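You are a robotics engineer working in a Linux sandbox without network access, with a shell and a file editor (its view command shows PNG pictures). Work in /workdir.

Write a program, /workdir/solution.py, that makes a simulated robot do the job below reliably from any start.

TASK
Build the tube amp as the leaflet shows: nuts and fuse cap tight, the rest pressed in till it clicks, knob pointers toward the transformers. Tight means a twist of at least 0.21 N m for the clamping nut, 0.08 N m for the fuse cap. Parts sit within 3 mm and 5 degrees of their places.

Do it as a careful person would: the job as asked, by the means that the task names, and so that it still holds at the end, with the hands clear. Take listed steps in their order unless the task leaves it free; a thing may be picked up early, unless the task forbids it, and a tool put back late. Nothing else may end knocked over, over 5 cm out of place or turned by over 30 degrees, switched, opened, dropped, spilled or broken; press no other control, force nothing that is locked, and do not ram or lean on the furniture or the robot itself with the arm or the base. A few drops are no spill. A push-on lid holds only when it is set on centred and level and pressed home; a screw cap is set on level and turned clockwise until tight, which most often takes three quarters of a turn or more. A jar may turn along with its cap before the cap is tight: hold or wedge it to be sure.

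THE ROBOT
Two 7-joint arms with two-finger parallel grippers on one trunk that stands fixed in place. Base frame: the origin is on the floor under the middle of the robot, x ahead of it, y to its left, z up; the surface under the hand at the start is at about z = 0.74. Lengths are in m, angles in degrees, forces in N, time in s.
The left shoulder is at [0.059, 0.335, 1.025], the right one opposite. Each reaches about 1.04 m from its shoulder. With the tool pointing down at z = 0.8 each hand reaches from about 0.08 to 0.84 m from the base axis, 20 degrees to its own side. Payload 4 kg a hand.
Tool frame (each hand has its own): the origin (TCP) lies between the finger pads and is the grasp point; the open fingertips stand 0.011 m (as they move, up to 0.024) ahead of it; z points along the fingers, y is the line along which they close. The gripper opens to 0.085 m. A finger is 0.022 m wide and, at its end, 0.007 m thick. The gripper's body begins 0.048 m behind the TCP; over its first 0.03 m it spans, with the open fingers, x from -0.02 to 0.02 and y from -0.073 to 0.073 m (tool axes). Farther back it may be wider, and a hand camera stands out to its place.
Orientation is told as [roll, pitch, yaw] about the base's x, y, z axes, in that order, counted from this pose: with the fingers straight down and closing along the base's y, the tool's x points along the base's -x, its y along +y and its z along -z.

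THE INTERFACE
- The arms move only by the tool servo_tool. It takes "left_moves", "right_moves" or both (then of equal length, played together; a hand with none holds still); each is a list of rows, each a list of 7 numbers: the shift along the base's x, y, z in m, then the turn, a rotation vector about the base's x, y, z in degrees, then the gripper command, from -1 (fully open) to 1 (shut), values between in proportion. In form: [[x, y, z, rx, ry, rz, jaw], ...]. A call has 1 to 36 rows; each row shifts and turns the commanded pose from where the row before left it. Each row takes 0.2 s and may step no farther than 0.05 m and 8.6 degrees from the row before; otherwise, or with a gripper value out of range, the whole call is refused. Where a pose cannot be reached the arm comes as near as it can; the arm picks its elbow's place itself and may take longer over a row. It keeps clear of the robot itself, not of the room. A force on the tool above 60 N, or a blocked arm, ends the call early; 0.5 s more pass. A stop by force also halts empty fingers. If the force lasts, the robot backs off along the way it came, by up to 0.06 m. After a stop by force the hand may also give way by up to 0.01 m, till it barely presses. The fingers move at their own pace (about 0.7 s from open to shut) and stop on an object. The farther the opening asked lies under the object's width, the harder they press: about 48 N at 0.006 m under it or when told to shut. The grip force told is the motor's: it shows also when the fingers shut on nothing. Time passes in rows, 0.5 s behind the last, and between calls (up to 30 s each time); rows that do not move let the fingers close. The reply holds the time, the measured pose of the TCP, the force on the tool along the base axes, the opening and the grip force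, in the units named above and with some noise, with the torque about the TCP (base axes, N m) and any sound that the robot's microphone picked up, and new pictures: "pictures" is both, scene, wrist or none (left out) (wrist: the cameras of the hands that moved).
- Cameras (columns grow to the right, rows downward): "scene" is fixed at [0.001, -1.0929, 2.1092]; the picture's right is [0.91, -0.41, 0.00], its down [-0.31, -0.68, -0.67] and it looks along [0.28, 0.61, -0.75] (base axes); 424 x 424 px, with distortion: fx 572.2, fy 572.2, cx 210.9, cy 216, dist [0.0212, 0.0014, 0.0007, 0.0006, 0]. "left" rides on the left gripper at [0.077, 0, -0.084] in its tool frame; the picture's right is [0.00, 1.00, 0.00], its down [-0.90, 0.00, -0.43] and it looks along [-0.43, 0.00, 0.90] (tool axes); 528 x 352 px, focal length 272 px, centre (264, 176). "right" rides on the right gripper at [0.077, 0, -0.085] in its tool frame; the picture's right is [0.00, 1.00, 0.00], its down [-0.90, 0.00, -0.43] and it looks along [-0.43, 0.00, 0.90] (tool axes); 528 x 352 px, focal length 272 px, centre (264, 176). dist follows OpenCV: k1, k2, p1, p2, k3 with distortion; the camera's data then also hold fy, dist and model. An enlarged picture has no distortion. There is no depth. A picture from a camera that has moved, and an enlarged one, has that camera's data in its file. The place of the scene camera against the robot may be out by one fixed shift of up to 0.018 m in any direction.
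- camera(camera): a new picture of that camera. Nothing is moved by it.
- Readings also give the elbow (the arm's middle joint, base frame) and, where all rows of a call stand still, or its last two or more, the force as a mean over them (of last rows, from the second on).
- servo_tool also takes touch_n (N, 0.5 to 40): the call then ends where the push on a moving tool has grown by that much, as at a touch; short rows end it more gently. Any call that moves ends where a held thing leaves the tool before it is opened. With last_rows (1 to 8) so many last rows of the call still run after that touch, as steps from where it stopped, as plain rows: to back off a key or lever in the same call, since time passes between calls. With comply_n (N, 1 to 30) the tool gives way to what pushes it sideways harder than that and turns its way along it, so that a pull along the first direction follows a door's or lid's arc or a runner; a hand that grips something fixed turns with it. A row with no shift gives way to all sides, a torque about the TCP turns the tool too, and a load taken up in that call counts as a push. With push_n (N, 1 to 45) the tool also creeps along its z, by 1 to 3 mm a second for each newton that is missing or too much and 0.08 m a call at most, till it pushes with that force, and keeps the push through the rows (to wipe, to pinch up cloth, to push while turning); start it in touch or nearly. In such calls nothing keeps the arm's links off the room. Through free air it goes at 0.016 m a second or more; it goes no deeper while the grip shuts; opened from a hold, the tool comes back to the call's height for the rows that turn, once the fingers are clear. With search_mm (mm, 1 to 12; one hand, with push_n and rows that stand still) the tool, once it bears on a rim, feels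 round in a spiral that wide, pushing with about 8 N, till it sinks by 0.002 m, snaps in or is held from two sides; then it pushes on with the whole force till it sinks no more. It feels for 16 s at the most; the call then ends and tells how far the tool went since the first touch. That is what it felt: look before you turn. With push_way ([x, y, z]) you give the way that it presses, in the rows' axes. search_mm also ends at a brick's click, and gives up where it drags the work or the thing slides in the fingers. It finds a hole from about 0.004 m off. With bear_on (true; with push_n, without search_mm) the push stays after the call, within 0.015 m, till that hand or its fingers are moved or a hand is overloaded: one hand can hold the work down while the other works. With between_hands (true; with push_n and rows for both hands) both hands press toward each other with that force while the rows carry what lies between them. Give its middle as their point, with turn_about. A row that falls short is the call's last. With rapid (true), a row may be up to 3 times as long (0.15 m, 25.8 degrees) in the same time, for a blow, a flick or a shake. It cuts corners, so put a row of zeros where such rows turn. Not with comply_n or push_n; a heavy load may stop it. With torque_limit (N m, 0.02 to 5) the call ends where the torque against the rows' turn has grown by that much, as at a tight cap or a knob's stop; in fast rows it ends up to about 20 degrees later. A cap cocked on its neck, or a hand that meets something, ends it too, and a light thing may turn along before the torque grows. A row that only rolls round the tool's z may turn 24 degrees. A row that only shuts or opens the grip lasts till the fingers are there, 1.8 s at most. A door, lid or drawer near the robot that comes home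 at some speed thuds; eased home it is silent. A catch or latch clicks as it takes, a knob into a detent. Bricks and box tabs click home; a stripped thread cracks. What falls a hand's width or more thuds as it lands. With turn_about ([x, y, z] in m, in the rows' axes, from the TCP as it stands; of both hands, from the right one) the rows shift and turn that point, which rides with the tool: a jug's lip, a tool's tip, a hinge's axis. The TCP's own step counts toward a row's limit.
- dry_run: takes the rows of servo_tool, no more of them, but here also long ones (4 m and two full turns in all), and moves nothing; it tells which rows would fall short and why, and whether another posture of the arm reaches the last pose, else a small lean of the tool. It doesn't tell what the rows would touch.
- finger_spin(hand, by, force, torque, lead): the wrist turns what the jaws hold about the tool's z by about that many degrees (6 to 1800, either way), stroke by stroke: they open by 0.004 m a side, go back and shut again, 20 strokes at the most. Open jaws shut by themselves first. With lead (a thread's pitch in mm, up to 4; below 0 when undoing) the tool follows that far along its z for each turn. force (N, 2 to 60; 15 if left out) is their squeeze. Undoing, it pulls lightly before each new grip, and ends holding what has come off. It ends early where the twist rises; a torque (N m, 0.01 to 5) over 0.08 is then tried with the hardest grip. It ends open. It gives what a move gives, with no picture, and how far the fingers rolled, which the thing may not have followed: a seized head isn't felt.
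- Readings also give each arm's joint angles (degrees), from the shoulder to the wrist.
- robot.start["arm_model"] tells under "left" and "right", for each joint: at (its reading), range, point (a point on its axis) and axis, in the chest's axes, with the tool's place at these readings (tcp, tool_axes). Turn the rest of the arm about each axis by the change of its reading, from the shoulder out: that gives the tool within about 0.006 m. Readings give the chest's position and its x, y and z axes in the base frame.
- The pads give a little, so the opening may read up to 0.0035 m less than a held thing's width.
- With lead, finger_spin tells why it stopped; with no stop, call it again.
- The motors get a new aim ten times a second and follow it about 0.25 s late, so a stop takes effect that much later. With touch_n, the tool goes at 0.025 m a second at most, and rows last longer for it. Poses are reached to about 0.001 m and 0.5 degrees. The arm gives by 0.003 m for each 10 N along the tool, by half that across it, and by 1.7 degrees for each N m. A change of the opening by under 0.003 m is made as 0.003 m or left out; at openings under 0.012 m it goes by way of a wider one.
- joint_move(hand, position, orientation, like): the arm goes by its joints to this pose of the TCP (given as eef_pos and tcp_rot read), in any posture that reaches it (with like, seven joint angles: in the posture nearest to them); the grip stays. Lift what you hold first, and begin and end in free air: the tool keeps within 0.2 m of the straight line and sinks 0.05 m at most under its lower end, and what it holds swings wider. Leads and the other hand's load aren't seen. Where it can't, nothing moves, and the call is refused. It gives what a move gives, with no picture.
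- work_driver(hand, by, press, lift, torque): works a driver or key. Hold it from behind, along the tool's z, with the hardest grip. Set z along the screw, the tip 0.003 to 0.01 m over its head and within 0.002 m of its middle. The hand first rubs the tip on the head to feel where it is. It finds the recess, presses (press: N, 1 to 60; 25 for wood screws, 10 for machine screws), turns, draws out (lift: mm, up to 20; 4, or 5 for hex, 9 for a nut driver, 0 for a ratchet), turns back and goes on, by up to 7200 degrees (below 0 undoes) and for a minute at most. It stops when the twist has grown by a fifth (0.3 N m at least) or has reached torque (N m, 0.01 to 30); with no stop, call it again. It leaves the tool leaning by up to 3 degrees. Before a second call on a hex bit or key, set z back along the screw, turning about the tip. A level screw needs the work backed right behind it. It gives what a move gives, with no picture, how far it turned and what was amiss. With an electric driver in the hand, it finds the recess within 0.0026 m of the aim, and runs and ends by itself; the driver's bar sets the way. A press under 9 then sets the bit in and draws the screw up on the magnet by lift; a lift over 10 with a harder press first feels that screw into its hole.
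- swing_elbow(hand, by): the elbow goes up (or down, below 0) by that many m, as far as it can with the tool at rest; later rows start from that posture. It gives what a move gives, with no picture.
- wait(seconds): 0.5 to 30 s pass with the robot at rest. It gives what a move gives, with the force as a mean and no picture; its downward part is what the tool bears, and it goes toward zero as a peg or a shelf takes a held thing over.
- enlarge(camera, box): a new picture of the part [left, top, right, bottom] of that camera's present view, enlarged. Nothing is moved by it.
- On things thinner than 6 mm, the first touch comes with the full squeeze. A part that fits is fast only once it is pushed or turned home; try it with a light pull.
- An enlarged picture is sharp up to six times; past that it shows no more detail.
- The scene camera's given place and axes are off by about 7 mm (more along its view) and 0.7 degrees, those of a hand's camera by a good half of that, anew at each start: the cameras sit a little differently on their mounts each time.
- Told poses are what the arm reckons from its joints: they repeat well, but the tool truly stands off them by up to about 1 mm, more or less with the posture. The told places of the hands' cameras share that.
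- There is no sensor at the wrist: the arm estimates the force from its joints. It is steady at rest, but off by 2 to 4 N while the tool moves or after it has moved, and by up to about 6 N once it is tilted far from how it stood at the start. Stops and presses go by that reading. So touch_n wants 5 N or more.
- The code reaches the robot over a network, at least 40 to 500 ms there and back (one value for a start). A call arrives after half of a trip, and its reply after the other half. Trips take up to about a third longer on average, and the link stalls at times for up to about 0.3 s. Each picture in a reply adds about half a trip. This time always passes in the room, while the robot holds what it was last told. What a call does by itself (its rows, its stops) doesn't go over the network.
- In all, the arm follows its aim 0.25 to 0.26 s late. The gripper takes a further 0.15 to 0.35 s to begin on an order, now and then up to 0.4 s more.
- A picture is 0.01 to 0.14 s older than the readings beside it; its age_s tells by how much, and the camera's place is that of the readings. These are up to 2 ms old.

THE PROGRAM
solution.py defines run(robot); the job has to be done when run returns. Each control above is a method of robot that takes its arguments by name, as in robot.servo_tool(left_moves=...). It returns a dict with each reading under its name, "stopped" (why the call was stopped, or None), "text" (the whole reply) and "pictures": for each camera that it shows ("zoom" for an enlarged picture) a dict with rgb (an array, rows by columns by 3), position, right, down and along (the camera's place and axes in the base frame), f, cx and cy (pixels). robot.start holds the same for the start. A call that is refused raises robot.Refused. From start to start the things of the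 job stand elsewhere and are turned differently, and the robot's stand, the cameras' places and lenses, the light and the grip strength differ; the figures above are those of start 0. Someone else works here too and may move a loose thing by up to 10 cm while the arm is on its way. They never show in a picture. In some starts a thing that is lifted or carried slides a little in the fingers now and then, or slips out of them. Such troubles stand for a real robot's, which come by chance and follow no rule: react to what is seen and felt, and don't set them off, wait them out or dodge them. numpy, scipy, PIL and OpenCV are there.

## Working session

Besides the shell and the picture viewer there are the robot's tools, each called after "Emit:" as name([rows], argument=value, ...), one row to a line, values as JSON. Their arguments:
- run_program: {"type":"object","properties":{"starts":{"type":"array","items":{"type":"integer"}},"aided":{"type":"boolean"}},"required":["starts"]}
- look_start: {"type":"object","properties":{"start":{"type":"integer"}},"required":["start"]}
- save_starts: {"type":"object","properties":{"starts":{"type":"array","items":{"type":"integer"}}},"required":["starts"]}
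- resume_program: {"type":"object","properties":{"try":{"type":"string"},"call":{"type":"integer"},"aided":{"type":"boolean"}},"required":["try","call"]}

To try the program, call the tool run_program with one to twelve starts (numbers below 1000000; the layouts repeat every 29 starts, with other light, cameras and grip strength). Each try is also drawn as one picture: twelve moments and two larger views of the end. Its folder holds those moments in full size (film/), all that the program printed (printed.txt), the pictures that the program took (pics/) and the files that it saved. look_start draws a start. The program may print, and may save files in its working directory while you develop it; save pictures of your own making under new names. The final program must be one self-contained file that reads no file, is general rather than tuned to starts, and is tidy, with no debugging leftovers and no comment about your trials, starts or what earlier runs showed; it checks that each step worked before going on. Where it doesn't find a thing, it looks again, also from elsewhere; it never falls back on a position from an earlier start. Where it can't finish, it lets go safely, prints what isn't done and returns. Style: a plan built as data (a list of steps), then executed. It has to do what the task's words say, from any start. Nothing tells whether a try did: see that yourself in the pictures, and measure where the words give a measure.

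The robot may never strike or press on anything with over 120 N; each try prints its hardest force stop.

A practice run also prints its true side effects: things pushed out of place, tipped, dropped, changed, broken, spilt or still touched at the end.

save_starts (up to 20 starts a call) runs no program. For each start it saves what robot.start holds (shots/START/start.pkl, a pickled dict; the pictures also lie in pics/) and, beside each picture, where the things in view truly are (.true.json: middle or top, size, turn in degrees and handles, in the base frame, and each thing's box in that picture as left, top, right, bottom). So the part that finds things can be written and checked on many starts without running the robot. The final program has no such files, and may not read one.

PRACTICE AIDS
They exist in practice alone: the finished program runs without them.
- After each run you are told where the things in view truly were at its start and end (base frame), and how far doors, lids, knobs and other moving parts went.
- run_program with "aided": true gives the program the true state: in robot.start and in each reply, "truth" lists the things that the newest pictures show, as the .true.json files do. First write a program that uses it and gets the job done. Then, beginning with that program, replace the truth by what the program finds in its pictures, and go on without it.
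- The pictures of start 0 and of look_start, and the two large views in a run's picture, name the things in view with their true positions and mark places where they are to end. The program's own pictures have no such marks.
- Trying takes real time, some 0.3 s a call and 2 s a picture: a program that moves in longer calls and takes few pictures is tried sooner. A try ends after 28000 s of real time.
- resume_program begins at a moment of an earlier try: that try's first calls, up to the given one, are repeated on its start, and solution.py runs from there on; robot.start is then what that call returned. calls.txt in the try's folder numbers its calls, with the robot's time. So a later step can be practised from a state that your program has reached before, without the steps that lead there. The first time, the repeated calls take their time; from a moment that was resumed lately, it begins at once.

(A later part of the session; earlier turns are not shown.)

```bash
cd /workdir && cat src/80_planner.py src/60_finding.py
```

```text
# ---------------------------------------------------------------- choosing grasps

RELEASE = 8 * MM                # how much wider than the part the fingers open to let go
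DETOUR = 5                      # the cost of handling a part once more

# How far the tool may lean from the part's axis, by where the part is to go, and at what cost.
SEAT_LEANS = {0: 0, 15: 2.2, 30: 2.9, 45: 4, 60: 5.6}
LINK_LEANS = {**SEAT_LEANS, 35: 3.2, 40: 3.6, 52: 4.7}
STANDING_LEANS = {0: 0, 15: 0.1, 30: 0.3, 45: 0.6, 60: 1}
LYING_LEANS = {30: 2.3, 45: 0, 60: 0, 75: 0, 90: 0, 110: 0, 135: 0, 150: 2.3}


def backed(tool, distance):
    return tool.shifted(-distance * tool.z)


@functools.lru_cache(maxsize=None)
def hand_trail(opening):
    """The room that the hand needs on its straight way in or out, with some to spare at the far end."""
    spheres = hand_balls(opening)
    bulk = spheres[spheres[:, 3] > 7 * MM]
    return np.vstack([bulk - [0, 0, APPROACH * k / 5, 0] for k in range(1, 5)]
                     + [spheres + [0, 0, -APPROACH, 8 * MM]])


@dataclass(eq=False)
class Hold:
    """A way to have a part in the fingers; without a width, a way to touch it with them shut."""
    tool: Pose              # in the part's frame
    width: float
    cost: float


@dataclass
class Move:
    """One handling of a part."""
    part: Part
    arm: Arm
    hold: Hold
    opening: float          # on the way to the grasp
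    posture: np.ndarray     # at the start of that way
    goal: Pose              # of the part
    cost: float             # with all that has to follow
    final: bool = False


@functools.lru_cache(maxsize=None)
def pinches(kind, lean, face):
    """Where the pads can take a part by faces this wide (mm), the best first.

    Gives the height on its axis, its depth between the pads, a cost, and a number that like ones share.
    """
    low, high = kind.waist
    sine, cosine = np.sin(np.radians(lean)), np.cos(np.radians(lean))
    grid = np.mgrid[low - 8:high + 9, -8:16] if lean else np.mgrid[high:high + 0.5, 4:26]
    height, depth = grid.reshape(2, -1, 1)
    across, along = np.mgrid[-face / 2:face / 2:5j if face else 1j, low + 0.25:high:0.5].reshape(2, -1)
    back = depth + (along - height) * cosine + across * sine
    touched = (abs((along - height) * sine - across * cosine) < 10.5) & (back > 0.7) & (back < 30)
    length, shares = touched.mean(1) * (high - low), touched / (touched.sum(1)[:, None] + 1e-9)
    off_middle = shares @ along - (low + high) / 2
    cost = (np.maximum(0, min(18, high - low) - length) / 5) ** 2 + abs(off_middle * sine) / 30
    cost += abs((shares * back).sum(1) - 11) / 10
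    order = [k for k in cost.argsort() if length[k] >= min(4, 0.4 * kind.widths[0])]
    family = depth[order, 0] // 3 * 100 + np.rint(off_middle[order] / (1 if face else 9))
    return height[order, 0] * MM, depth[order, 0] * MM, cost[order], family


def side_holds(part, leans, foot=-np.inf):
    """The ways to take a part by its sides, with the fingers above the height foot on its axis."""
    kind, up = part.kind, part.pose.R.T @ Z
    if kind is LINK:
        rolls = [(90 * k, kind.widths[k % 2], kind.widths[1 - k % 2]) for k in range(4)]
    else:
        rolls = [(np.degrees(np.arctan2(up[1], up[0])) + roll, kind.widths[0], 0)
                 for roll in range(0, 360, 15)]
    floor = (kind.skin[:, :3] @ up).min()
    for (roll, width, face), lean in itertools.product(rolls, {*leans, *(-lean for lean in leans)}):
        attitude = turn(Z, roll) @ turn(Y, lean) @ DOWN
        skew, tilt = np.degrees([np.arcsin(abs(attitude[:, 1] @ up) * 0.9999),
                                 np.arccos(-attitude[:, 2] @ up * 0.9999)])
        if tilt > 63 or skew > (47 if lean == 0 else 32):
            continue
        heights, depths, costs, families = pinches(kind, abs(lean), face)
        tips = np.outer(heights, Z) + np.outer(depths, attitude[:, 2])
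        extent = attitude[:, :2] * [PAD_HALF_WIDTH, (width / 2 + 7) * MM]
        room = np.minimum(tips @ up - abs(up @ extent).sum() - floor,
                          tips[:, 2] - abs(Z @ extent).sum() - foot)
        clear = np.flatnonzero(room > 0.9 * MM)
        for k in clear[np.unique(families[clear], return_index=True)[1]]:
            cost = costs[k] + leans[abs(lean)] + (tilt / 60) ** 2 + (skew / 25) ** 2 * (lean != 0)
            yield Hold(Pose(tips[k] - attitude[:, 2] * fingertip(width * MM), attitude), width * MM, cost)


def end_holds(part):
    """The ways to take a lying part by its two ends."""
    kind, up = part.kind, part.pose.R.T @ Z
    length, floor = kind.top - kind.bottom, (kind.skin[:, :3] @ up).min()
    if length > FULL_OPENING - 0.015 or abs(up[2]) > 0.4:
        return
    if kind is LINK:
        ways = [way for way in (X, Y, -X, -Y) if way @ up > 0.7]
    else:
        ways = [turn(Z, roll) @ unit(up * [1, 1, 0]) for roll in range(-30, 31, 5)]
    for way, side in itertools.product(ways, (-1, 1)):
        attitude = axes(-way, side * np.cross(way, Z))
        depth = min(-floor - 1.5 * MM - PAD_HALF_WIDTH * abs(attitude[:, 0] @ up), 8 * MM)
        yield Hold(Pose(way * (fingertip(length) - depth), attitude), length, 3 + angle(way, up) / 30)


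class Planner:
    """Finds the next move of a loose part on its way to its seat.

    To look ahead, it asks a planner for the part as it would lie then; absent are the parts that
    would no longer be in their places.
    """

    def __init__(self, bench, part, step, absent=(), known=None):
        self.bench, self.part, self.step, self.absent = bench, part, step, (*absent, part)
        self.kind = part.kind
        self.known = {} if known is None else known
        self.tries = 0

    def cached(self, function, *inputs):
        """The result of a method that does not depend on where the part lies."""
        key = (function.__name__, *((np.round(x.p, 4).tobytes(), (np.round(x.R, 2) + 0).tobytes())
                                    if isinstance(x, Pose) else x for x in inputs))
            self.known[key] = function(*inputs)

    def scene(self):
        """The obstacles that stand fast, and all of them."""
        return self.bench.obstacles(self.bench.loose), self.bench.obstacles(self.absent)

    def crowding(self, tool, width, opening):
        """A cost for how little room the hand has; it may brush a loose part, but nothing else."""
        fixed, obstacles = self.cached(self.scene)
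        spheres = np.array([carried(hand_balls(round(gap, 3)), tool) for gap in (width, opening)])
        if (clearance(fixed, spheres, 2 * MM).min() < 0.7 * MM
                or clearance(obstacles, carried(hand_trail(round(opening, 3)), tool), 2 * MM) < 1.5 * MM):
            return np.inf
        gap = clearance(obstacles, spheres[1] + [0, 0, 4 * MM, 0], 5 * MM)
        gap = min(gap, clearance(obstacles, spheres[1], 2 * MM) + 3 * MM)
        return ((5 * MM - gap) / (2 * MM)) ** 2 + self.bench.bad_luck(tool) if gap > -4 * MM else np.inf

    def way_in(self, tool, width):
        """The best opening on the way to a grasp, with its cost."""
        own = carried(hand_balls(round(width + 0.01, 3)), self.part.pose.inverse() @ tool)
        if clearance(solids(self.kind.body), own[own[:, 3] > 7 * MM]) < 3 * MM:
            return np.inf, None
        options = []
        for spare, cost in ((12 * MM, 0), (6 * MM, 1.5)):
            options.append((cost + self.cached(self.crowding, tool, width, width + spare), width + spare))
            if options[0][0] < 1.5:
                break
        return min(options)

    def pick_postures(self, tool, arm):
        tools = [backed(tool, APPROACH), tool, tool.shifted(LIFT * Z)]
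        return self.bench.postures(arm, tools, self.cached(self.bench.room, arm))

    def place_postures(self, tool, arm, rise):
        tools = [tool.shifted(rise * Z), tool, backed(tool, RETREAT)]
        return self.bench.postures(arm, tools, self.cached(self.bench.room, arm))

    def reaching(self, arm, grasp):
        """An arm's best posture for a grasp, with its cost."""
        active = arm is self.bench.active
        options = self.cached(self.pick_postures, grasp, arm)
        posture, effort = self.bench.nearest(options, arm.joints if active else PARKED)
        return posture, effort + 1.5 * (not active)

    def placing(self, arm, hold, goals, start, bound=np.inf, ways=0):
        """The best of the goals for a held part: its cost and the part's pose."""
        best, least = (bound, None), DETOUR + 2 if ways else 0
        for extra, goal in goals:
            extra += least
            if extra + 0.5 >= best[0] or best[1] and self.tries > 100:
                continue
            tool, rise = goal @ hold.tool, self.bench.rise(self.kind, goal)
            options = self.cached(self.place_postures, arm.linkage.rounded(tool), arm, rise)
            cost = extra + self.bench.nearest(options, start)[1]
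            if cost < best[0]:
                cost += self.cached(self.crowding, tool, hold.width, hold.width + RELEASE)
            if cost < best[0] and ways:
                alike = goal if self.kind is LINK else Pose(goal.p, axes(goal.z))
                cost += max(self.cached(self.to_go, alike, ways) - least, 0)
            if cost < best[0] and len(self.place_postures(tool, arm, rise)[0]):
                best = cost, goal
        return best

    def to_go(self, pose, ways):
        """What it costs to bring the part from pose to its seat, by the first so many ways."""
        self.tries += 5
        planner = Planner(self.bench, Part(self.kind, pose), self.step, self.absent, self.known)
        move = planner.next_move(ways)
        return DETOUR + move.cost if move else np.inf

    def best_move(self, holds, goals_for, bound, ways=0):
        """The best move that takes the part to one of goals_for(hold), if one costs less than bound."""
        best, self.tries, least = None, 0, 1 + (DETOUR + 2) * (ways > 0)
        for hold in sorted(holds, key=lambda hold: hold.cost):
            if hold.cost + least > bound or best and self.tries > 60:
                break
            grasp = self.part.pose @ hold.tool
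            for arm in self.bench.arms:
                posture, effort = self.reaching(arm, grasp)
                if hold.cost + effort + least < bound:
                    crowded, opening = self.way_in(grasp, hold.width)
                    cost = hold.cost + effort + crowded
                    if cost + least < bound:
                        self.tries += 1
                        rest, goal = self.placing(arm, hold, goals_for(hold), posture, bound - cost, ways)
                        if goal:
                            best = Move(self.part, arm, hold, opening, posture, goal, cost + rest)
                            bound = best.cost
        return best

    def foot(self):
        """How far down the upright part's axis the fingers may reach."""
        return max(self.kind.bottom, (self.kind.waist[0] - 4.5) * MM)

    def seats(self, hold):
        """The poses in which the part may be left in its socket."""
        seat, symmetry = self.bench.frame @ self.step.seat, self.kind.symmetry
        roll = np.degrees(np.arctan2(-hold.tool.R[0, 1], hold.tool.R[1, 1]))
        spins = np.arange(0, 360, 360 / symmetry) if symmetry else np.arange(0, 360, 15) - roll
        return [(7 * bool(slack), seat @ Pose(slack * MM * Z, turn(Z, spin)))
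                for slack in {0, self.step.slack} for spin in spins]

    def spots(self):
        """Free places on the mat, each with a cost."""
        bench, reach = self.bench, self.kind.body.reach
        grid = bench.frame.outer(np.mgrid[-0.145:0.09:0.015, -0.31:0.32:0.015, -0.04:0:1].reshape(3, -1).T)
        things = Group([(bench.fixtures(), Pose())]
                       + [(part.kind.body, part.pose) for part in bench.loose if part not in self.absent])
        gaps = things.distance(grid, reach + 0.035) - reach
        costs = (0.035 - gaps) * 60 + 2 * np.linalg.norm(grid - self.part.pose.p, axis=1)
        costs += 3 * abs(grid[:, 1]) + np.where(gaps < 0.004, np.inf, 0)
        for arm in bench.arms:
            costs += np.maximum(0.32 - np.linalg.norm((grid - arm.linkage.shoulder)[:, :2], axis=1), 0) * 40
        found = []
        while len(found) < 7 and costs.min() < np.inf:
            best = grid[costs.argmin()]
            found.append((costs.min(), best + Z * (bench.frame.p[2] + MAT_LEVEL - best[2])))
            costs[np.linalg.norm(grid - best, axis=1) < 0.11] = np.inf
        return found

    def rests(self, up, ahead):
        """Poses on free places of the mat, with this direction of the part's frame upward."""
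        height = -(self.kind.skin[:, :3] @ up).min()
        attitudes = [turn(Z, yaw) @ axes(up, ahead).T for yaw in range(0, 360, 30)]
        return [(cost, Pose(spot + Z * height, attitude))
                for cost, spot in self.cached(self.spots) for attitude in attitudes]

    def standing(self, hold):
        return self.rests(Z, hold.tool.R[:, 1] + hold.tool.R[:, 0] * 1e-3)

    def lying(self, hold):
        _, closing, down = hold.tool.R.T
        up = np.cross(closing, Z) if abs(closing[2]) < 0.5 else down * [1, 1, 0]
        return self.rests(unit(up if up @ down < 0 else -up), Z)

    def resting_place(self, arm):
        """Where an arm can set down the part as it holds it."""
        hold = Hold(arm.load.pose.inverse(), arm.load_width, 0)
        ways = [self.lying, self.standing] if self.kind in SLENDER else [self.standing, self.lying]
        for way in ways:
            if goal := self.placing(arm, hold, way(hold), arm.joints)[1]:
                return goal
        raise Trouble("there is no place to set it down")

    def seat(self, bound):
        leans = {0: 0} if self.step.action == "screw" else LINK_LEANS if self.kind is LINK else SEAT_LEANS
        holds = side_holds(self.part, leans, self.foot() - self.step.slack * MM)
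        move = self.best_move(holds, self.seats, bound)
        return move and replace(move, final=True)

    def stand_up(self, bound, ways=1):
        holds = side_holds(self.part, STANDING_LEANS, self.foot())
        return None if self.kind is LINK else self.best_move(holds, self.standing, bound, ways)

    def lay_down(self, bound, ways=2):
        holds = [*side_holds(self.part, LYING_LEANS), *end_holds(self.part)]
        return self.best_move(holds, self.lying, bound, ways)

    def roll(self, bound):
        """Rolls a round part away from what it lies against, under the shut fingertips."""
        pose, best = self.part.pose, None
        if self.kind is LINK or abs(pose.z[2]) > 0.15:
            return None
        top = pose.outer(np.mean(self.kind.waist) * MM * Z) + Z * self.kind.widths[0] / 2 * MM
        across = unit(np.cross(Z, pose.z))
        tilts = [np.eye(3)] + [turn(axis, tilt) for axis in (pose.z, across) for tilt in (-40, -20, 20, 40)]
        for shift in np.outer([11, -11, 15, -15, 8, -8], across * MM):
            rolled = carried(self.kind.skin, pose.shifted(shift + 4 * MM * Z))
            if clearance(self.cached(self.scene)[1], rolled) < 0.5 * MM:
                continue
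            for tilt, side, arm in itertools.product(tilts, (-1, 1), self.bench.arms):
                attitude = tilt @ axes(-Z, side * shift)
                lowest = Z * fingertip(0) - np.sign(attitude[2].round(1)) * [PAD_HALF_WIDTH, 7 * MM, 0]
                tool = Pose(top - shift / 2 - attitude @ lowest, attitude)
                posture, cost = self.reaching(arm, tool)
                if cost + 2 * DETOUR < bound:
                    cost += max(self.crowding(tool.shifted(k * shift), 0, 0) for k in (0, 2))
                if cost + 2 * DETOUR < bound:
                    cost += angle(tool.z, -Z) / 15 + self.cached(self.to_go, pose.shifted(shift), 3)
                    if cost < bound:
                        hold = Hold(pose.inverse() @ tool, 0, 0)
                        best, bound = Move(self.part, arm, hold, 0, posture, pose.shifted(shift), cost), cost
        return best

    def make_room(self, bound):
        """Puts a part aside that lies too near to this one."""
        skin = carried(self.kind.skin, self.part.pose)
        gaps = {other: clearance(Group([(other.kind.body, other.pose)]), skin)
                for other in self.bench.loose if other not in self.absent}
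        near = sorted((other for other in gaps if gaps[other] < 0.015), key=gaps.get)
        freed = near and Planner(self.bench, self.part, self.step, near).next_move(4, bound - DETOUR)
        for other in near if freed else []:
            planner, spare = Planner(self.bench, other, None), bound - DETOUR - freed.cost
            lies_well = other.kind in SLENDER and abs(other.pose.z[2]) < 0.7
            move = (planner.lay_down if lies_well else planner.stand_up)(spare, ways=0)
            if move:
                return replace(move, cost=move.cost + DETOUR + freed.cost)
        return None

    def next_move(self, ways=5, bound=70):
        """The first move of the cheapest series; each way may be followed by those before it."""
        best = None
        for way, good_enough, limit in [(self.seat, 0, 30), (self.stand_up, 11, 45), (self.lay_down, 19, 60),
                                        (self.roll, 22, 70), (self.make_room, 16, 70)][:ways]:
            if bound > good_enough:
                best = way(min(bound, limit)) or best
                bound = best.cost if best else bound
        return best
# ---------------------------------------------------------------- finding things

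@dataclass(eq=False)
class Part:
    kind: Kind
    pose: Pose
    trust: float = 0.0      # how likely it is to be there
    support: float = 0.0    # how well its outline lies on edges in the views
    sureness: float = 0.0   # the evidence that it is not the other way round
    views: list = field(default_factory=lambda: [None])


def level(pose):
    return Pose(pose.p, axes(Z, pose.R[:, 0]))


def fit_chassis(guess, pictures, spreads, reach):
    fit = fit_solid(CHASSIS, guess, pictures[:1], spreads, reach)
    return fit_solid(CHASSIS, fit.pose, pictures, [3, 3, 3, 1, 1, 1], 2 * MM, wobble=0.01 * MM)


def solve_mount(views):
    """From the told camera and the chassis as fitted in each view: the true mount and the chassis."""
    start = level(views[0][1])

    def misfit(x):
        chassis, mount = start.nudged(x[:6]), Pose().nudged(x[6:])
        seen = [told @ mount @ told.inverse() @ fitted for told, fitted in views]
        errors = [[*(pose.p - chassis.p) / MM, *turn_vector(pose.R @ chassis.R.T)] for pose in seen]
        scaled = np.array(errors) / [0.3, 0.3, 0.3, 0.12, 0.12, 0.06]
        return np.concatenate([scaled.ravel(), x[3:5] / 0.001, x[6:9] / 0.004, x[9:] / 0.006])

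    x = least_squares(misfit, np.zeros(12), x_scale=1e-3, loss="soft_l1", f_scale=2).x
    return Pose().nudged(x[6:]), level(start.nudged(x[:6]))


def fit_leaflet(chassis, pictures):
    """Finds the leaflet behind the chassis by its white margins and dark drawings."""
    paper = [(y, z) for y in (-204, -100, 0, 100, 204) for z in range(20, 190, 15)]
    paper += [(y, 11) for y in range(-200, 201, 20)]
    other = [(y + dy, z) for y in (-150, -50, 50, 150) for dy in (-20, 0, 20) for z in (55, 142)]
    other += [(y, z) for y in (-220, 220) for z in range(10, 100, 15)]
    other += [(y, -6) for y in range(-200, 201, 20)]
    marks = np.array([(0, y, z) for y, z in paper + other]) * MM @ LEAFLET_LEAN.T
    signs = np.repeat([1.0, -1.0], [len(paper), len(other)])
    feet = np.mgrid[0.13:0.23:0.006, -0.17:0.17:0.006, TABLE_LEVEL:0:1].reshape(3, -1).T
    guesses = []
    for yaw in range(-16, 17, 2):
        points = chassis.outer(feet[:, None] + marks @ turn(Z, yaw).T)
        scores = np.zeros(len(feet))
        for picture in pictures:
            white, seen = np.log(picture.colours(points, 2)[..., 2] + 30), picture.unmasked(points)
            white -= ((white * seen).sum(1) / (seen.sum(1) + 1e-6))[:, None]
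            scores += np.clip(white, -0.4, 0.4) * seen @ signs
        guesses.append((scores.max(), chassis @ Pose(feet[scores.argmax()], turn(Z, yaw))))
    guesses = [pose for _, pose in sorted(guesses, key=lambda guess: -guess[0])[:3]]
    guesses += [guesses[0] @ place(0, column) for column in (-100.5, 100.5)]
    sheet, around = Group([(LEAFLET_LINES, Pose(R=LEAFLET_LEAN))]), Group([(CHASSIS, chassis)])
    fits = [fit_solid(sheet, guess, pictures, [5, 5, 0.5, 0.05, 0.05, 1.5], 8 * MM, around)
            for guess in guesses]
    return max(fits, key=lambda fit: fit.support)


def turn_to_pointer(pose, pictures):
    """Turns a knob's frame so that its x axis runs along the white pointer."""
    spins = np.arange(0, 360, 4)
    stroke = np.outer(np.linspace(3, 10, 8) * MM, X) + Z * KNOB.top
    points = pose.outer(np.array([stroke @ turn(Z, spin).T for spin in spins]))
    white = np.zeros(len(spins))
    for picture in pictures:
        if angle(picture.eye.p - pose.p, pose.z) < 75:
            shade = np.log(picture.colours(points, 0).mean((1, 2)) + 10)
            white += (shade - np.median(shade)) * picture.unmasked(points).all(1)
    return pose @ Pose(R=turn(Z, spins[white.argmax()]))


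def fit_part(kind, guess, pictures, around, rough=True):
    """Fits a part to pictures, from a rough guess or from a pose that was fitted before."""
    spin = 5 if kind.symmetry else 0.01
    if rough and kind in REVERSIBLE and guess.z[2] < 0:
        guess = guess @ Pose(R=DOWN)
    if rough:
        spins = range(0, 180, 30) if kind is LINK else [0]
        shape = KNOB.body if kind is KNOB else kind.look
        fits = [fit_solid(shape, guess @ Pose(R=turn(Z, start)), pictures,
                          [3, 3, 3, 9, 9, 12 if kind is LINK else 0.01], 5 * MM, around)
                for start in spins]
        guess = max(fits, key=lambda fit: fit.support).pose
    if kind is KNOB:
        guess = turn_to_pointer(guess, pictures)
    fit = fit_solid(kind.look, guess, pictures, [1, 1, 1, 3, 3, spin], 2 * MM, around)
    if angle(fit.pose.z, Z) < 3:
        upright = fit_solid(kind.look, level(fit.pose), pictures, [1, 1, 1, 0.01, 0.01, spin],
                            1.2 * MM, around)
        if upright.support > fit.support - 0.03:
            return upright
    return fit


def fit_every_way(part, around):
    """Tries a part in all attitudes and keeps the best; tells by how much it beats the unlike ones."""
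    hint = part.sureness * part.pose.z
    starts = [part.pose] + [Pose(part.pose.p, axes(way))
                            for way in itertools.product((-1, 0, 1), repeat=3) if any(way)]
    fits = [fit_part(part.kind, start, part.views, around) for start in starts + [part.pose @ Pose(R=DOWN)]]
    worths = [fit.support + 0.03 * np.tanh(hint @ fit.pose.z / 5) for fit in fits]
    best = fits[0] if worths[0] > max(worths) - 0.015 else fits[np.argmax(worths)]
    part.pose, part.support = best.pose, best.support
    return max(worths) - max([w for w, fit in zip(worths, fits) if angle(fit.pose.z, best.pose.z) > 25] + [0])
```

```bash
cd /workdir && ls runs | tail -30 && grep -h "^  chassis" runs/01[67]_start*/log.txt | awk '{print $2}' | sort -n | uniq -c | head -30; for s in 43 49 32 45; do echo == $s; awk '/=== step 10 /,/=== step 12 /' runs/017_start$s/log.txt | grep -E "load|seen|move|inspect|home|chassis" ; grep "audit pointer" runs/017_start$s/log.txt; done
```

```text
010_start20
010_start21
010_start22
010_start23
010_start24
010_start25
010_start26
010_start27
010_start28
010_start30
011_start1
011_start3
012_start3
013_start14
014_start14
015_start25
015_start4
015_start5
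015_start8
016_start1
016_start4
017_start32
017_start35
017_start39
017_start4
017_start43
017_start45
017_start49
018_start39
019_start39
      1 0.00
      1 0.06
      4 0.07
      5 0.08
      5 0.09
      5 0.10
      2 0.11
      2 0.12
      9 0.13
     13 0.14
     12 0.15
      7 0.16
      4 0.17
      4 0.18
      2 0.20
      2 0.21
      1 0.22
      1 0.25
      1 0.26
      1 0.50
      2 0.52
      2 0.53
      1 0.54
      1 0.55
      4 0.57
      4 0.58
      5 0.60
      8 0.61
      1 0.62
      5 0.63
== 43
  inspect pic136 pointer knob [ -90.8 -178.9  -37.4] tilt 0 az 106 sup 0.77 sure 10.6 n2
  move pointer knob right lean 0 cost 2.6 seat open 39 goal [-54. 112.  12.] up 1 cpu 30
  load pic138 True [0.6, 0.59, 0.43, 0.24] 40 [-0.  0. -0.] [0.  0.  0.3]
  chassis 0.63 [ 0.06 -0.04  0.04]
  home [386.2  27.4 828.8]
  seen pic141 [-0.2  0.2  1. ] tilt 0.0 spin 2.2 sup 0.74
  inspect pic143 pointer knob [119.2 -44.7 -37.5] tilt 0 az -95 sup 0.71 sure 9.6 n2
  move pointer knob right lean 0 cost 1.7 seat open 39 goal [ -54. -112.   12.] up 1 cpu 31
  load pic145 True [0.65, 0.63, 0.42, 0.2] 40 [-0.  0. -0.] [0.  0.  0.3]
  chassis 0.75 [0.19 0.15 0.02]
  home [ 394.7 -196.2  828.7]
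  seen pic148 [-0.4 -0.5  1.5] tilt 0.0 spin 3.8 sup 0.74
  audit pointer knob [-0.2 -0.2 -0.2] tilt 0.0 spin 2.8 sup 0.72
  audit pointer knob [-0.2 -0.4 -0.1] tilt 0.0 spin 3.2 sup 0.75
== 49
  inspect pic146 pointer knob [ 129.  -158.8  -37.5] tilt 0 az -132 sup 0.74 sure 9.5 n2
  move pointer knob right lean 0 cost 1.6 seat open 39 goal [-54. 112.  12.] up 1 cpu 67
  load pic148 True [0.65, 0.64, 0.43, 0.28] 40 [-0. -0.  0.] [ 0.   0.  -0.3]
  chassis 0.65 [-0.09 -0.28  0.02]
  home [408.5 115.9 828.9]
  seen pic151 [0.1 0.2 1.9] tilt 0.0 spin 3.7 sup 0.71
  inspect pic153 pointer knob [-174.1  -69.9  -37.3] tilt 0 az -132 sup 0.76 sure 8.7 n2
  move pointer knob right lean 0 cost 1.8 seat open 39 goal [ -54. -112.   12.] up 1 cpu 69
  load pic155 True [0.66, 0.65, 0.43, 0.37] 40 [ 0.  0. -0.] [ 0.  -0.   0.7]
  chassis 0.60 [-0.09 -0.16 -0.01]
  home [ 393.6 -107.6  828.7]
  seen pic158 [-0.3 -0.   1.8] tilt 0.0 spin 4.4 sup 0.71
  audit pointer knob [ 0.   0.3 -0.6] tilt 0.0 spin 3.9 sup 0.74
  audit pointer knob [ 0.4  0.2 -0.4] tilt 0.0 spin 3.3 sup 0.69
== 32
  inspect pic134 pointer knob [-151.1 -176.3  -38.3] tilt 0 az 68 sup 0.66 sure 10.1 n2
  move pointer knob right lean 0 cost 2.0 seat open 39 goal [-54. 112.  12.] up 1 cpu 30
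  load pic136 True [0.58, 0.56, 0.37, 0.21] 40 [-0.  0. -0.] [ 0.   0.  -0.6]
  chassis 0.53 [-0.01  0.28  0.01]
  home [481.  111.2 829. ]
  seen pic139 [-0.  -0.5 -0. ] tilt 0.0 spin 0.0 sup 0.67
  inspect pic141 pointer knob [-205.2  -61.2  -44.8] tilt 30 az -177 sup 0.60 sure 8.3 n2
  move pointer knob left lean 0 cost 5.0 seat open 39 goal [ -54. -112.   12.] up 1 cpu 31
  load pic143 True [0.48, 0.45, 0.41, 0.22] 40 [-0.  0. -0.] [-0.   0.  -0.6]
  chassis 0.68 [-0.22 -0.1   0.03]
  home [ 502.2 -111.4  828.9]
  seen pic146 [-0.1  0.   0.3] tilt 0.0 spin -0.3 sup 0.72
  audit pointer knob [-0.1  0.5  0.8] tilt 0.0 spin 0.6 sup 0.70
  audit pointer knob [ 0.1  0.2 -0.1] tilt 0.0 spin -0.8 sup 0.76
== 45
  inspect pic144 pointer knob [-151.4 -131.3  -37.4] tilt 0 az -38 sup 0.72 sure 10.0 n2
  move pointer knob right lean 0 cost 2.4 seat open 39 goal [-54. 112.  12.] up 1 cpu 40
  load pic146 True [0.62, 0.61, 0.36, 0.16] 40 [-0. -0.  0.] [0.  0.  0.6]
  chassis 0.67 [-0.23 -0.06 -0.  ]
  home [485.1  74.  828.6]
  seen pic149 [-0.  -0.2  0.6] tilt 0.0 spin 0.2 sup 0.70
  inspect pic151 pointer knob [-141.5 -193.3  -37.8] tilt 0 az 68 sup 0.72 sure 10.2 n2
  move pointer knob right lean 0 cost 2.1 seat open 39 goal [ -54. -112.   12.] up 1 cpu 42
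  load pic153 True [0.62, 0.6, 0.36, 0.21] 40 [-0.  0. -0.] [0.  0.  0.3]
  chassis 0.67 [-0.27  0.33  0.01]
  home [ 472.1 -149.3  828.3]
  seen pic156 [ 0.1 -0.4  0.3] tilt 0.0 spin 0.9 sup 0.71
  audit pointer knob [-1.1  0.7 -0.2] tilt 0.0 spin 0.1 sup 0.77
  audit pointer knob [-1.   0.4  0.2] tilt 0.0 spin -1.0 sup 0.75
```

```bash
cd /workdir && cat src/30_edges.py; cat tools/runs.py; cat tools/crop.py
```

```text
# ---------------------------------------------------------------- fitting outlines to pictures

class Picture:
    """A picture from a hand camera, with the state of that hand."""

    def __init__(self, data, side, tool, opening, mount, target=None):
        self.rgb, self.side, self.tool, self.opening = data["rgb"], side, tool, opening
        self.target = target
        self.f, self.centre = data["f"], np.array([data["cx"], data["cy"]]) - 0.5
        u, _, v = np.linalg.svd(np.column_stack([data["right"], data["down"], data["along"]]))
        self.told = Pose(data["position"], u @ v)
        self.eye = self.told @ mount
        self.cover = Group([(hand_shadow(opening), tool)])

    def pixels(self, points):
        local = self.eye.inner(points)
        return local[..., :2] / np.maximum(local[..., 2:], 1e-4) * self.f + self.centre

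    def shows(self, points, border=3):
        at = self.pixels(points)
        inside = ((at > border) & (at < PICTURE - 1 - border)).all(1)
        return inside & ~self.cover.hides(points, self.eye.p)

    def mask(self):
        cells = np.moveaxis(np.mgrid[:PICTURE[0] // 8 + 2, :PICTURE[1] // 8 + 2], 0, -1) * 8 - 4
        rays = np.dstack([(cells - self.centre) / self.f, np.ones(cells.shape[:2])])
        return self.shows(self.eye.outer(0.3 * rays.reshape(-1, 3))).reshape(cells.shape[:2])

    def unmasked(self, points):
        """As shows(), but coarser, and quick for any number of points."""
        at = np.clip(self.pixels(points) / 8 + 1, 0, np.array(self.mask.shape) - 1).astype(int)
        return self.mask[at[..., 0], at[..., 1]]

    def colours(self, points, blur):
        """The colours where a grid of points appears, blurred by so many pixels."""
        image = self.rgb.astype(np.float32)
        if blur > 0.5:
            image = cv2.GaussianBlur(image, (0, 0), blur)
        at = self.pixels(points).astype(np.float32).reshape(len(points), -1, 2)
        colours = cv2.remap(image, at, None, cv2.INTER_LINEAR, borderMode=cv2.BORDER_REPLICATE)
        return colours.reshape(points.shape)


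class Trace:
    """The edges that a picture shows on both sides of an expected outline."""
    SAMPLES = 21

    def __init__(self, picture, points, tangents, reach):
        across = np.cross(unit(points - picture.eye.p), tangents)
        usable = (np.linalg.norm(across, axis=1) > 0.3) & picture.shows(points)
        self.points, self.across = points[usable], unit(across[usable])
        self.offsets = self.strengths = np.zeros((0, self.SAMPLES - 4))
        self.pixel = 0.0
        if not usable.any():
            return
        self.pixel = np.median(picture.eye.inner(self.points)[:, 2]) / picture.f
        step = max(reach / (self.SAMPLES // 2 - 2), 0.5 * self.pixel)
        offsets = (np.arange(self.SAMPLES) - self.SAMPLES // 2) * step
        along = np.array([-1, 0, 1]) * max(0.6 * MM, self.pixel)
        grid = (self.points[:, None, None] + self.across[:, None, None] * offsets[:, None, None]
                + tangents[usable][:, None, None] * along[:, None])
        colours = picture.colours(grid, max(0.6 * step, 0.12 * MM) / self.pixel).mean(2)
        rise = np.linalg.norm(colours[:, 2:] - colours[:, :-2], axis=2)
        before, here, after = rise[:, :-2], rise[:, 1:-1], rise[:, 2:]
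        peak = (here > before) & (here >= after)
        fraction = (after - before) / np.maximum(2 * (2 * here - before - after), 1e-6)
        self.offsets = offsets[2:-2] + step * fraction * peak
        contrast = here / (colours[:, 2:-2].mean(2) + 40) * max(1, 0.8 * self.pixel / step)
        self.strengths = peak * contrast ** 2 / (contrast ** 2 + 0.1 * contrast + 0.008)

    def rows(self, frame):
        """How far each point moves across the outline as the frame is nudged."""
        moment = np.cross(self.points - frame.p, self.across)
        return np.hstack([self.across @ frame.R, moment @ frame.R])

    def support(self, within=0.4 * MM):
        """For each point, how clear an edge lies on it."""
        width = max(within, 0.7 * self.pixel)
        return (self.strengths * np.exp(-0.5 * (self.offsets / width) ** 2)).max(1)


def trace_solid(picture, solid, pose, reach, around=None):
    """Traces the visible outline of a solid; around holds whatever else may hide it."""
    eye = pose.inner(picture.eye.p)
    points, tangents = solid.outline(eye, np.clip(solid.reach / 14, 1.0 * MM, 3 * MM))
    seen = ~solid.hides(points, eye)
    points, tangents = pose.outer(points[seen]), tangents[seen] @ pose.R.T
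    if around is not None:
        seen = ~around.hides(points, picture.eye.p)
        points, tangents = points[seen], tangents[seen]
    return Trace(picture, points, tangents, reach)


def best_guess(rows, offsets, strengths, spreads, reach):
    """A random search for the change that lays the outline on the most edges."""
    grid = np.linspace(-1.25, 1.25, 41) * reach
    width = reach / 8
    table = (strengths[..., None] * np.exp(-0.5 * ((offsets[..., None] - grid) / width) ** 2)).max(1)
    random = np.random.default_rng(0)
    effect = np.abs(rows).max(0) + 1e-9
    mean, shape = np.zeros(len(spreads)), np.diag(np.minimum(spreads, 0.5 * reach / effect))
    for _ in range(5):
        guesses = mean + random.standard_normal((240, len(shape))) @ shape
        cells = np.clip(np.rint((guesses @ rows.T - grid[0]) / (grid[1] - grid[0])), 0, 40)
        scores = table[np.arange(len(rows)), cells.astype(int)].sum(1)
        scores -= 0.004 * len(rows) * ((guesses / spreads) ** 2).sum(1)
        best = guesses[np.argsort(-scores)[:16]]
        mean = best[:6].mean(0)
        shape = (best - mean) / 3.5
    return mean


def settle(rows, offsets, strengths, spreads, drift, widths, change):
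    """Least squares that draws each point to the edges near it.

    drift is how far the unknowns already stand from their expected values, spreads how far they may.
    Returns their change and its covariance.
    """
    for width in widths:
        misses = offsets - (rows @ change)[:, None]
        pulls = strengths * np.exp(-0.5 * (misses / width) ** 2)
        total = pulls.sum(1) + 1e-9
        targets = (pulls * offsets).sum(1) / total
        weights = total / (total + 0.25) / (2 * width) ** 2
        normal = (rows.T * weights) @ rows + np.diag(spreads ** -2.0)
        change = np.linalg.solve(normal, rows.T @ (weights * targets) - drift / spreads ** 2)
    return change, np.linalg.inv(normal)


@dataclass
class Fit:
    pose: Pose
    support: float
    points: int
    doubt: np.ndarray


def fit_solid(solid, pose, pictures, spreads, reach=4 * MM, around=None, wobble=0.25 * MM):
    """Refines a solid's pose in several pictures.

    spreads tells how far it may be off along (mm) and about (degrees) its own axes;
    wobble is the error in each picture's own place.
    """
    spreads = np.array(spreads, float) * np.repeat([MM, np.radians(1)], 3)
    spreads = np.concatenate([spreads, np.full(2 * len(pictures), wobble)])
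    drift = np.zeros(len(spreads))
    for stage, span in enumerate(np.maximum([reach, reach / 2, reach / 4, 0], 1.2 * MM)):
        traces = [trace_solid(picture, solid, pose, span, around) for picture in pictures]
        own = np.repeat(np.eye(len(pictures)), [len(t.points) for t in traces], axis=0)
        if len(own) < 12:
            return Fit(pose, 0.0, len(own), spreads[:6])
        sideways = np.vstack([t.across @ p.eye.R[:, :2] for t, p in zip(traces, pictures)])
        sideways = (own[:, :, None] * sideways[:, None]).reshape(len(own), -1)
        rows = np.hstack([np.vstack([t.rows(pose) for t in traces]), sideways])
        offsets = np.vstack([t.offsets for t in traces]) - (sideways @ drift[6:])[:, None]
        strengths = np.vstack([t.strengths for t in traces])
        change = np.zeros(len(spreads))
        if stage == 0:
            change[:6] = best_guess(rows[:, :6], offsets, strengths, spreads[:6], span)
        finest = max(0.25 * MM, 0.5 * min(t.pixel for t in traces if t.pixel))
        widths = np.geomspace(max(span / 4, 1.5 * finest), max(span / 10, finest), 6)
        change, covariance = settle(rows, offsets, strengths, spreads, drift, widths, change)
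        pose, drift = pose.nudged(change), drift + change
    misses = (offsets - (rows @ change)[:, None]) / (1.5 * finest)
    support = (strengths * np.exp(-0.5 * misses ** 2)).max(1).mean()
    return Fit(pose, float(support), len(rows), np.sqrt(np.diag(covariance)[:6]))
import sys,pickle,glob,re,cv2,numpy as np
sys.path.insert(0,'/workdir');sys.path.insert(0,'/workdir/tools')
from vis import *
import dev
np.set_printoptions(precision=2,suppress=True,linewidth=200)
class R: pass
def bench_at(run,i):
    r=R();r.start=pickle.load(open('/workdir/shots/0/start.pkl','rb'))
    b=Bench(r);dev.restore(b,f'/workdir/runs/{run}/state_{i}.pkl');return b
def lines(run): return open(f'/workdir/runs/{run}/log.txt').read().split('\n')
def nums(s): return np.array([float(x) for x in re.findall(r'-?\d+\.?\d*',s)])
mk=lambda L:[Part(KINDS[k],Pose(*q),t,s) for k,q,s,t in L]
def pics(run,want=lambda d:True):
    out=[];f=open(f'/workdir/runs/{run}/pics.pkl','rb');i=-1
    while True:
        try: d=pickle.load(f)
        except EOFError: return out
        i+=1;d['i']=i
        if not want(d): continue
        p,Rm=d['told']
        P=Picture(dict(rgb=cv2.imdecode(d['jpg'],1)[...,::-1].copy(),f=d['f'],cx=d['c'][0]+.5,cy=d['c'][1]+.5,right=Rm[:,0],down=Rm[:,1],along=Rm[:,2],position=p),d['side'],Pose(*d['tool']),d['opening'],Pose(*d['mount']),d['target'])
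        P.i,P.n,P.by,P.load,P.loose,P.mounted,P.frame,P.run=i,d['n'],d['by'],d['load'] and mk([d['load']])[0],mk(d['loose']),mk(d['mounted']),Pose(*d['frame']),run
        out.append(P)
"""crop.py run pics radius_mm [KIND]: crops round each picture's target; with KIND draws the loose part as known at the next picture"""
import sys;sys.path.insert(0,'/workdir/tools')
from runs import *
run=sys.argv[1];I=[int(x) for x in sys.argv[2].split(',')];r=float(sys.argv[3])*MM
P=pics(run,lambda d:d['i'] in I)
ims=[cv2.putText(draw(p,[],crop=(p.target,r),size=240),str(p.i),(5,20),0,.6,(0,255,255),2) for p in P]
ims+=[0*ims[0]]*(-len(ims)%5)
cv2.imwrite('/tmp/a.png',np.vstack([np.hstack(ims[k:k+5]) for k in range(0,len(ims),5)]))
```

```bash
cd /workdir && for s in 49 45; do echo == $s; awk '/=== step 11 /,/=== step 12 /' runs/017_start$s/log.txt | awk '/load pic/,0' | cut -c1-220; done; ls runs/017_start49; grep -h "pointer\|seen" runs/016_start*/log.txt | grep -B1 -A0 "seen" | grep -A1 "move pointer"; head -5 runs/017_start49/calls.txt | cut -c1-300
```

```text
== 49
  load pic155 True [0.66, 0.65, 0.43, 0.37] 40 [ 0.  0. -0.] [ 0.  -0.   0.7]
  chassis 0.60 [-0.09 -0.16 -0.01]
#626 t1434 servo r n7 [ -0.4  -0.1 -11.8] j1.00  -> [ 393.8 -107.5  840.6] w27.5 F [ 0. -1.  2.]  
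  home [ 393.6 -107.6  828.7]
#627 t1435 servo r n6 [ -0.2  -0.1 -15.5] j1.00 {'touch_n': 7} -> [ 393.5 -107.5  830.8] w27.5 F [-0. -1.  2.]  ['stopped in row 5 (right hand): the force on the tool changed by as much as was asked']
#628 t1437 servo r n4 [-1.9 -1.3 -6. ] j1.00  -> [ 393.6 -107.6  830.6] w27.5 F [-0. -1. 14.]  
#629 t1438 servo r n4 [-1.9 -1.2 -6. ] j1.00  -> [ 393.6 -107.4  830.5] w27.5 F [ 0. -1. 26.]  
#630 t1439 servo r n4 [-1.8 -1.2 -5.8] j1.00  -> [ 393.2 -107.6  827. ] w27.5 F [ 4.  0. 30.]  
#631 t1441 servo r n3 [ 0.   0.  -3.5] j1.00  -> [ 393.2 -107.9  824.1] w27.2 F [ 4. -0. 32.]  
#632 t1442 servo r n6 [ 5.6  3.7 14.7] j1.00  -> [ 393.3 -107.9  824.3] w27.2 F [ 2. -2.  2.]  
#633 t1444 servo r n1 [0. 0. 0.] j0.15  -> [ 393.2 -107.9  824.2] w36.5 F [ 1. -2.  2.]  
#634 t1445 wait r  {'seconds': 0.5} -> [ 393.2 -107.9  824.3] w36.5 F [ 2. -2.  2.]  
#635 t1447 servo r n7 [ 0.  -0.1 60. ] j0.15  -> [ 393.2 -108.1  883.8] w36.5 F [-1. -2.  0.]  
#636 t1448 wait r  {'seconds': 0.5} -> [ 393.3 -108.1  883.8] w36.5 F [-1. -2.  0.]  
#638 t1450 joint r   -> [360.3 -50.7 931.7] w36.5 F [ 1. -2.  0.] q [  60   28    1   97   23   69 -130]  
#639 t1451 wait r  {'seconds': 0.5} -> [360.3 -50.9 931.7] w36.5 F [ 1. -2.  0.]  
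  seen pic158 [-0.3 -0.   1.8] tilt 0.0 spin 4.4 sup 0.71
  top pointer knob [ 393.6 -107.6  847.5]
#641 t1454 joint r   -> [ 393.5 -107.8  877.9] w36.5 F [ 1. -0.  1.] q [  35   25    2  110   -1   46 -123]  
#642 t1455 servo r n1 [0. 0. 0.] j1.00  -> [ 393.7 -107.8  877. ] w0.0 F [ 0. -1.  1.]  
#643 t1456 servo r n4 [  0.   0. -18.] j1.00  -> [ 393.3 -107.7  859.9] w0.0 F [ 1. -1.  0.]  
#644 t1458 servo r n6 [  0.3   0.1 -15. ] j1.00 {'touch_n': 7} -> [ 393.8 -107.1  847.5] w0.0 F [ 2. -3.  2.]  ['stopped in row 5 (right hand): the force on the tool changed by as much as was asked']
#645 t1460 servo r n4 [-1.9 -1.2 -6.1] j1.00  -> [ 393.9 -107.1  847.4] w0.0 F [ 1. -2. 14.]  
#646 t1461 servo r n4 [-1.9 -1.2 -6.1] j1.00  -> [ 393.8 -106.7  847.2] w0.0 F [ 1. -2. 26.]  
#647 t1462 servo r n4 [-1.8 -1.2 -6.1] j1.00  -> [ 393.6 -107.3  846.3] w0.0 F [ 2. -1. 35.]  ['heard: snap']
#648 t1464 servo r n6 [ 5.6  3.7 17.2] j1.00  -> [ 393.7 -107.2  846.4] w0.0 F [ 0. -2.  4.]  
#649 t1465 servo r n2 [-0.2 -0.5 31.2] j1.00  -> [ 393.  -107.3  877.2] w0.0 F [ 0. -1.  1.]  
=== step 12 small tube call 649 t 1465 cpu 70 pic159 real 3801
== 45
  load pic153 True [0.62, 0.6, 0.36, 0.21] 40 [-0.  0. -0.] [0.  0.  0.3]
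  chassis 0.67 [-0.27  0.33  0.01]
#601 t1388 servo r n7 [  0.2  -0.  -11.9] j1.00  -> [ 472.5 -149.2  840.2] w27.9 F [-0. -0.  3.]  
  home [ 472.1 -149.3  828.3]
#602 t1390 servo r n6 [ -0.4  -0.1 -15.5] j1.00 {'touch_n': 7} -> [ 472.2 -149.4  829.8] w27.9 F [-1.  0.  3.]  ['stopped in row 5 (right hand): the force on the tool changed by as much as was asked']
#603 t1391 servo r n4 [-2.1 -1.1 -6.5] j1.00  -> [ 472.2 -149.4  829.6] w27.9 F [-1. -0. 13.]  
#604 t1393 servo r n4 [-2.1 -1.  -6.5] j1.00  -> [ 472.2 -149.5  828.6] w27.9 F [ 0. -1. 24.]  ['heard: snap']
#605 t1394 servo r n5 [ 4.2  2.1 11.8] j1.00  -> [ 472.2 -149.5  828.5] w27.9 F [-1.  0.  3.]  
#606 t1396 servo r n1 [0. 0. 0.] j0.14  -> [ 472.2 -149.5  828.5] w36.9 F [-1.  0.  2.]  
#607 t1397 wait r  {'seconds': 0.5} -> [ 472.2 -149.5  828.5] w36.9 F [-1.  0.  2.]  
#608 t1399 servo r n7 [ 0.2 -0.2 60. ] j0.14  -> [ 471.8 -148.8  889.3] w36.9 F [-1.  0.  1.]  
#609 t1400 wait r  {'seconds': 0.5} -> [ 471.8 -148.9  888.9] w36.9 F [-1.  0.  1.]  
#611 t1402 joint r   -> [ 472.4 -214.6  931. ] w36.9 F [-1. -0.  1.] q [-31  30 -41 104  -8  50  89]  
#612 t1404 wait r  {'seconds': 0.5} -> [ 472.7 -214.7  931.1] w36.9 F [-1. -0.  1.]  
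  seen pic156 [ 0.1 -0.4  0.3] tilt 0.0 spin 0.9 sup 0.71
=== step 12 small tube call 613 t 1404 cpu 43 pic157 real 3891
calls.txt
film
film.png
log.txt
pics
pics.pkl
printed.txt
solution.py
state_0.pkl
state_1.pkl
state_10.pkl
state_11.pkl
state_12.pkl
state_13.pkl
state_14.pkl
state_15.pkl
state_16.pkl
state_17.pkl
state_18.pkl
state_2.pkl
state_3.pkl
state_4.pkl
state_5.pkl
state_6.pkl
state_7.pkl
state_8.pkl
state_9.pkl
state_end.pkl
1 0.1 s enlarge
2 0.3 s camera
3 0.5 s enlarge
4 4.1 s joint_move
5 7.9 s joint_move
```

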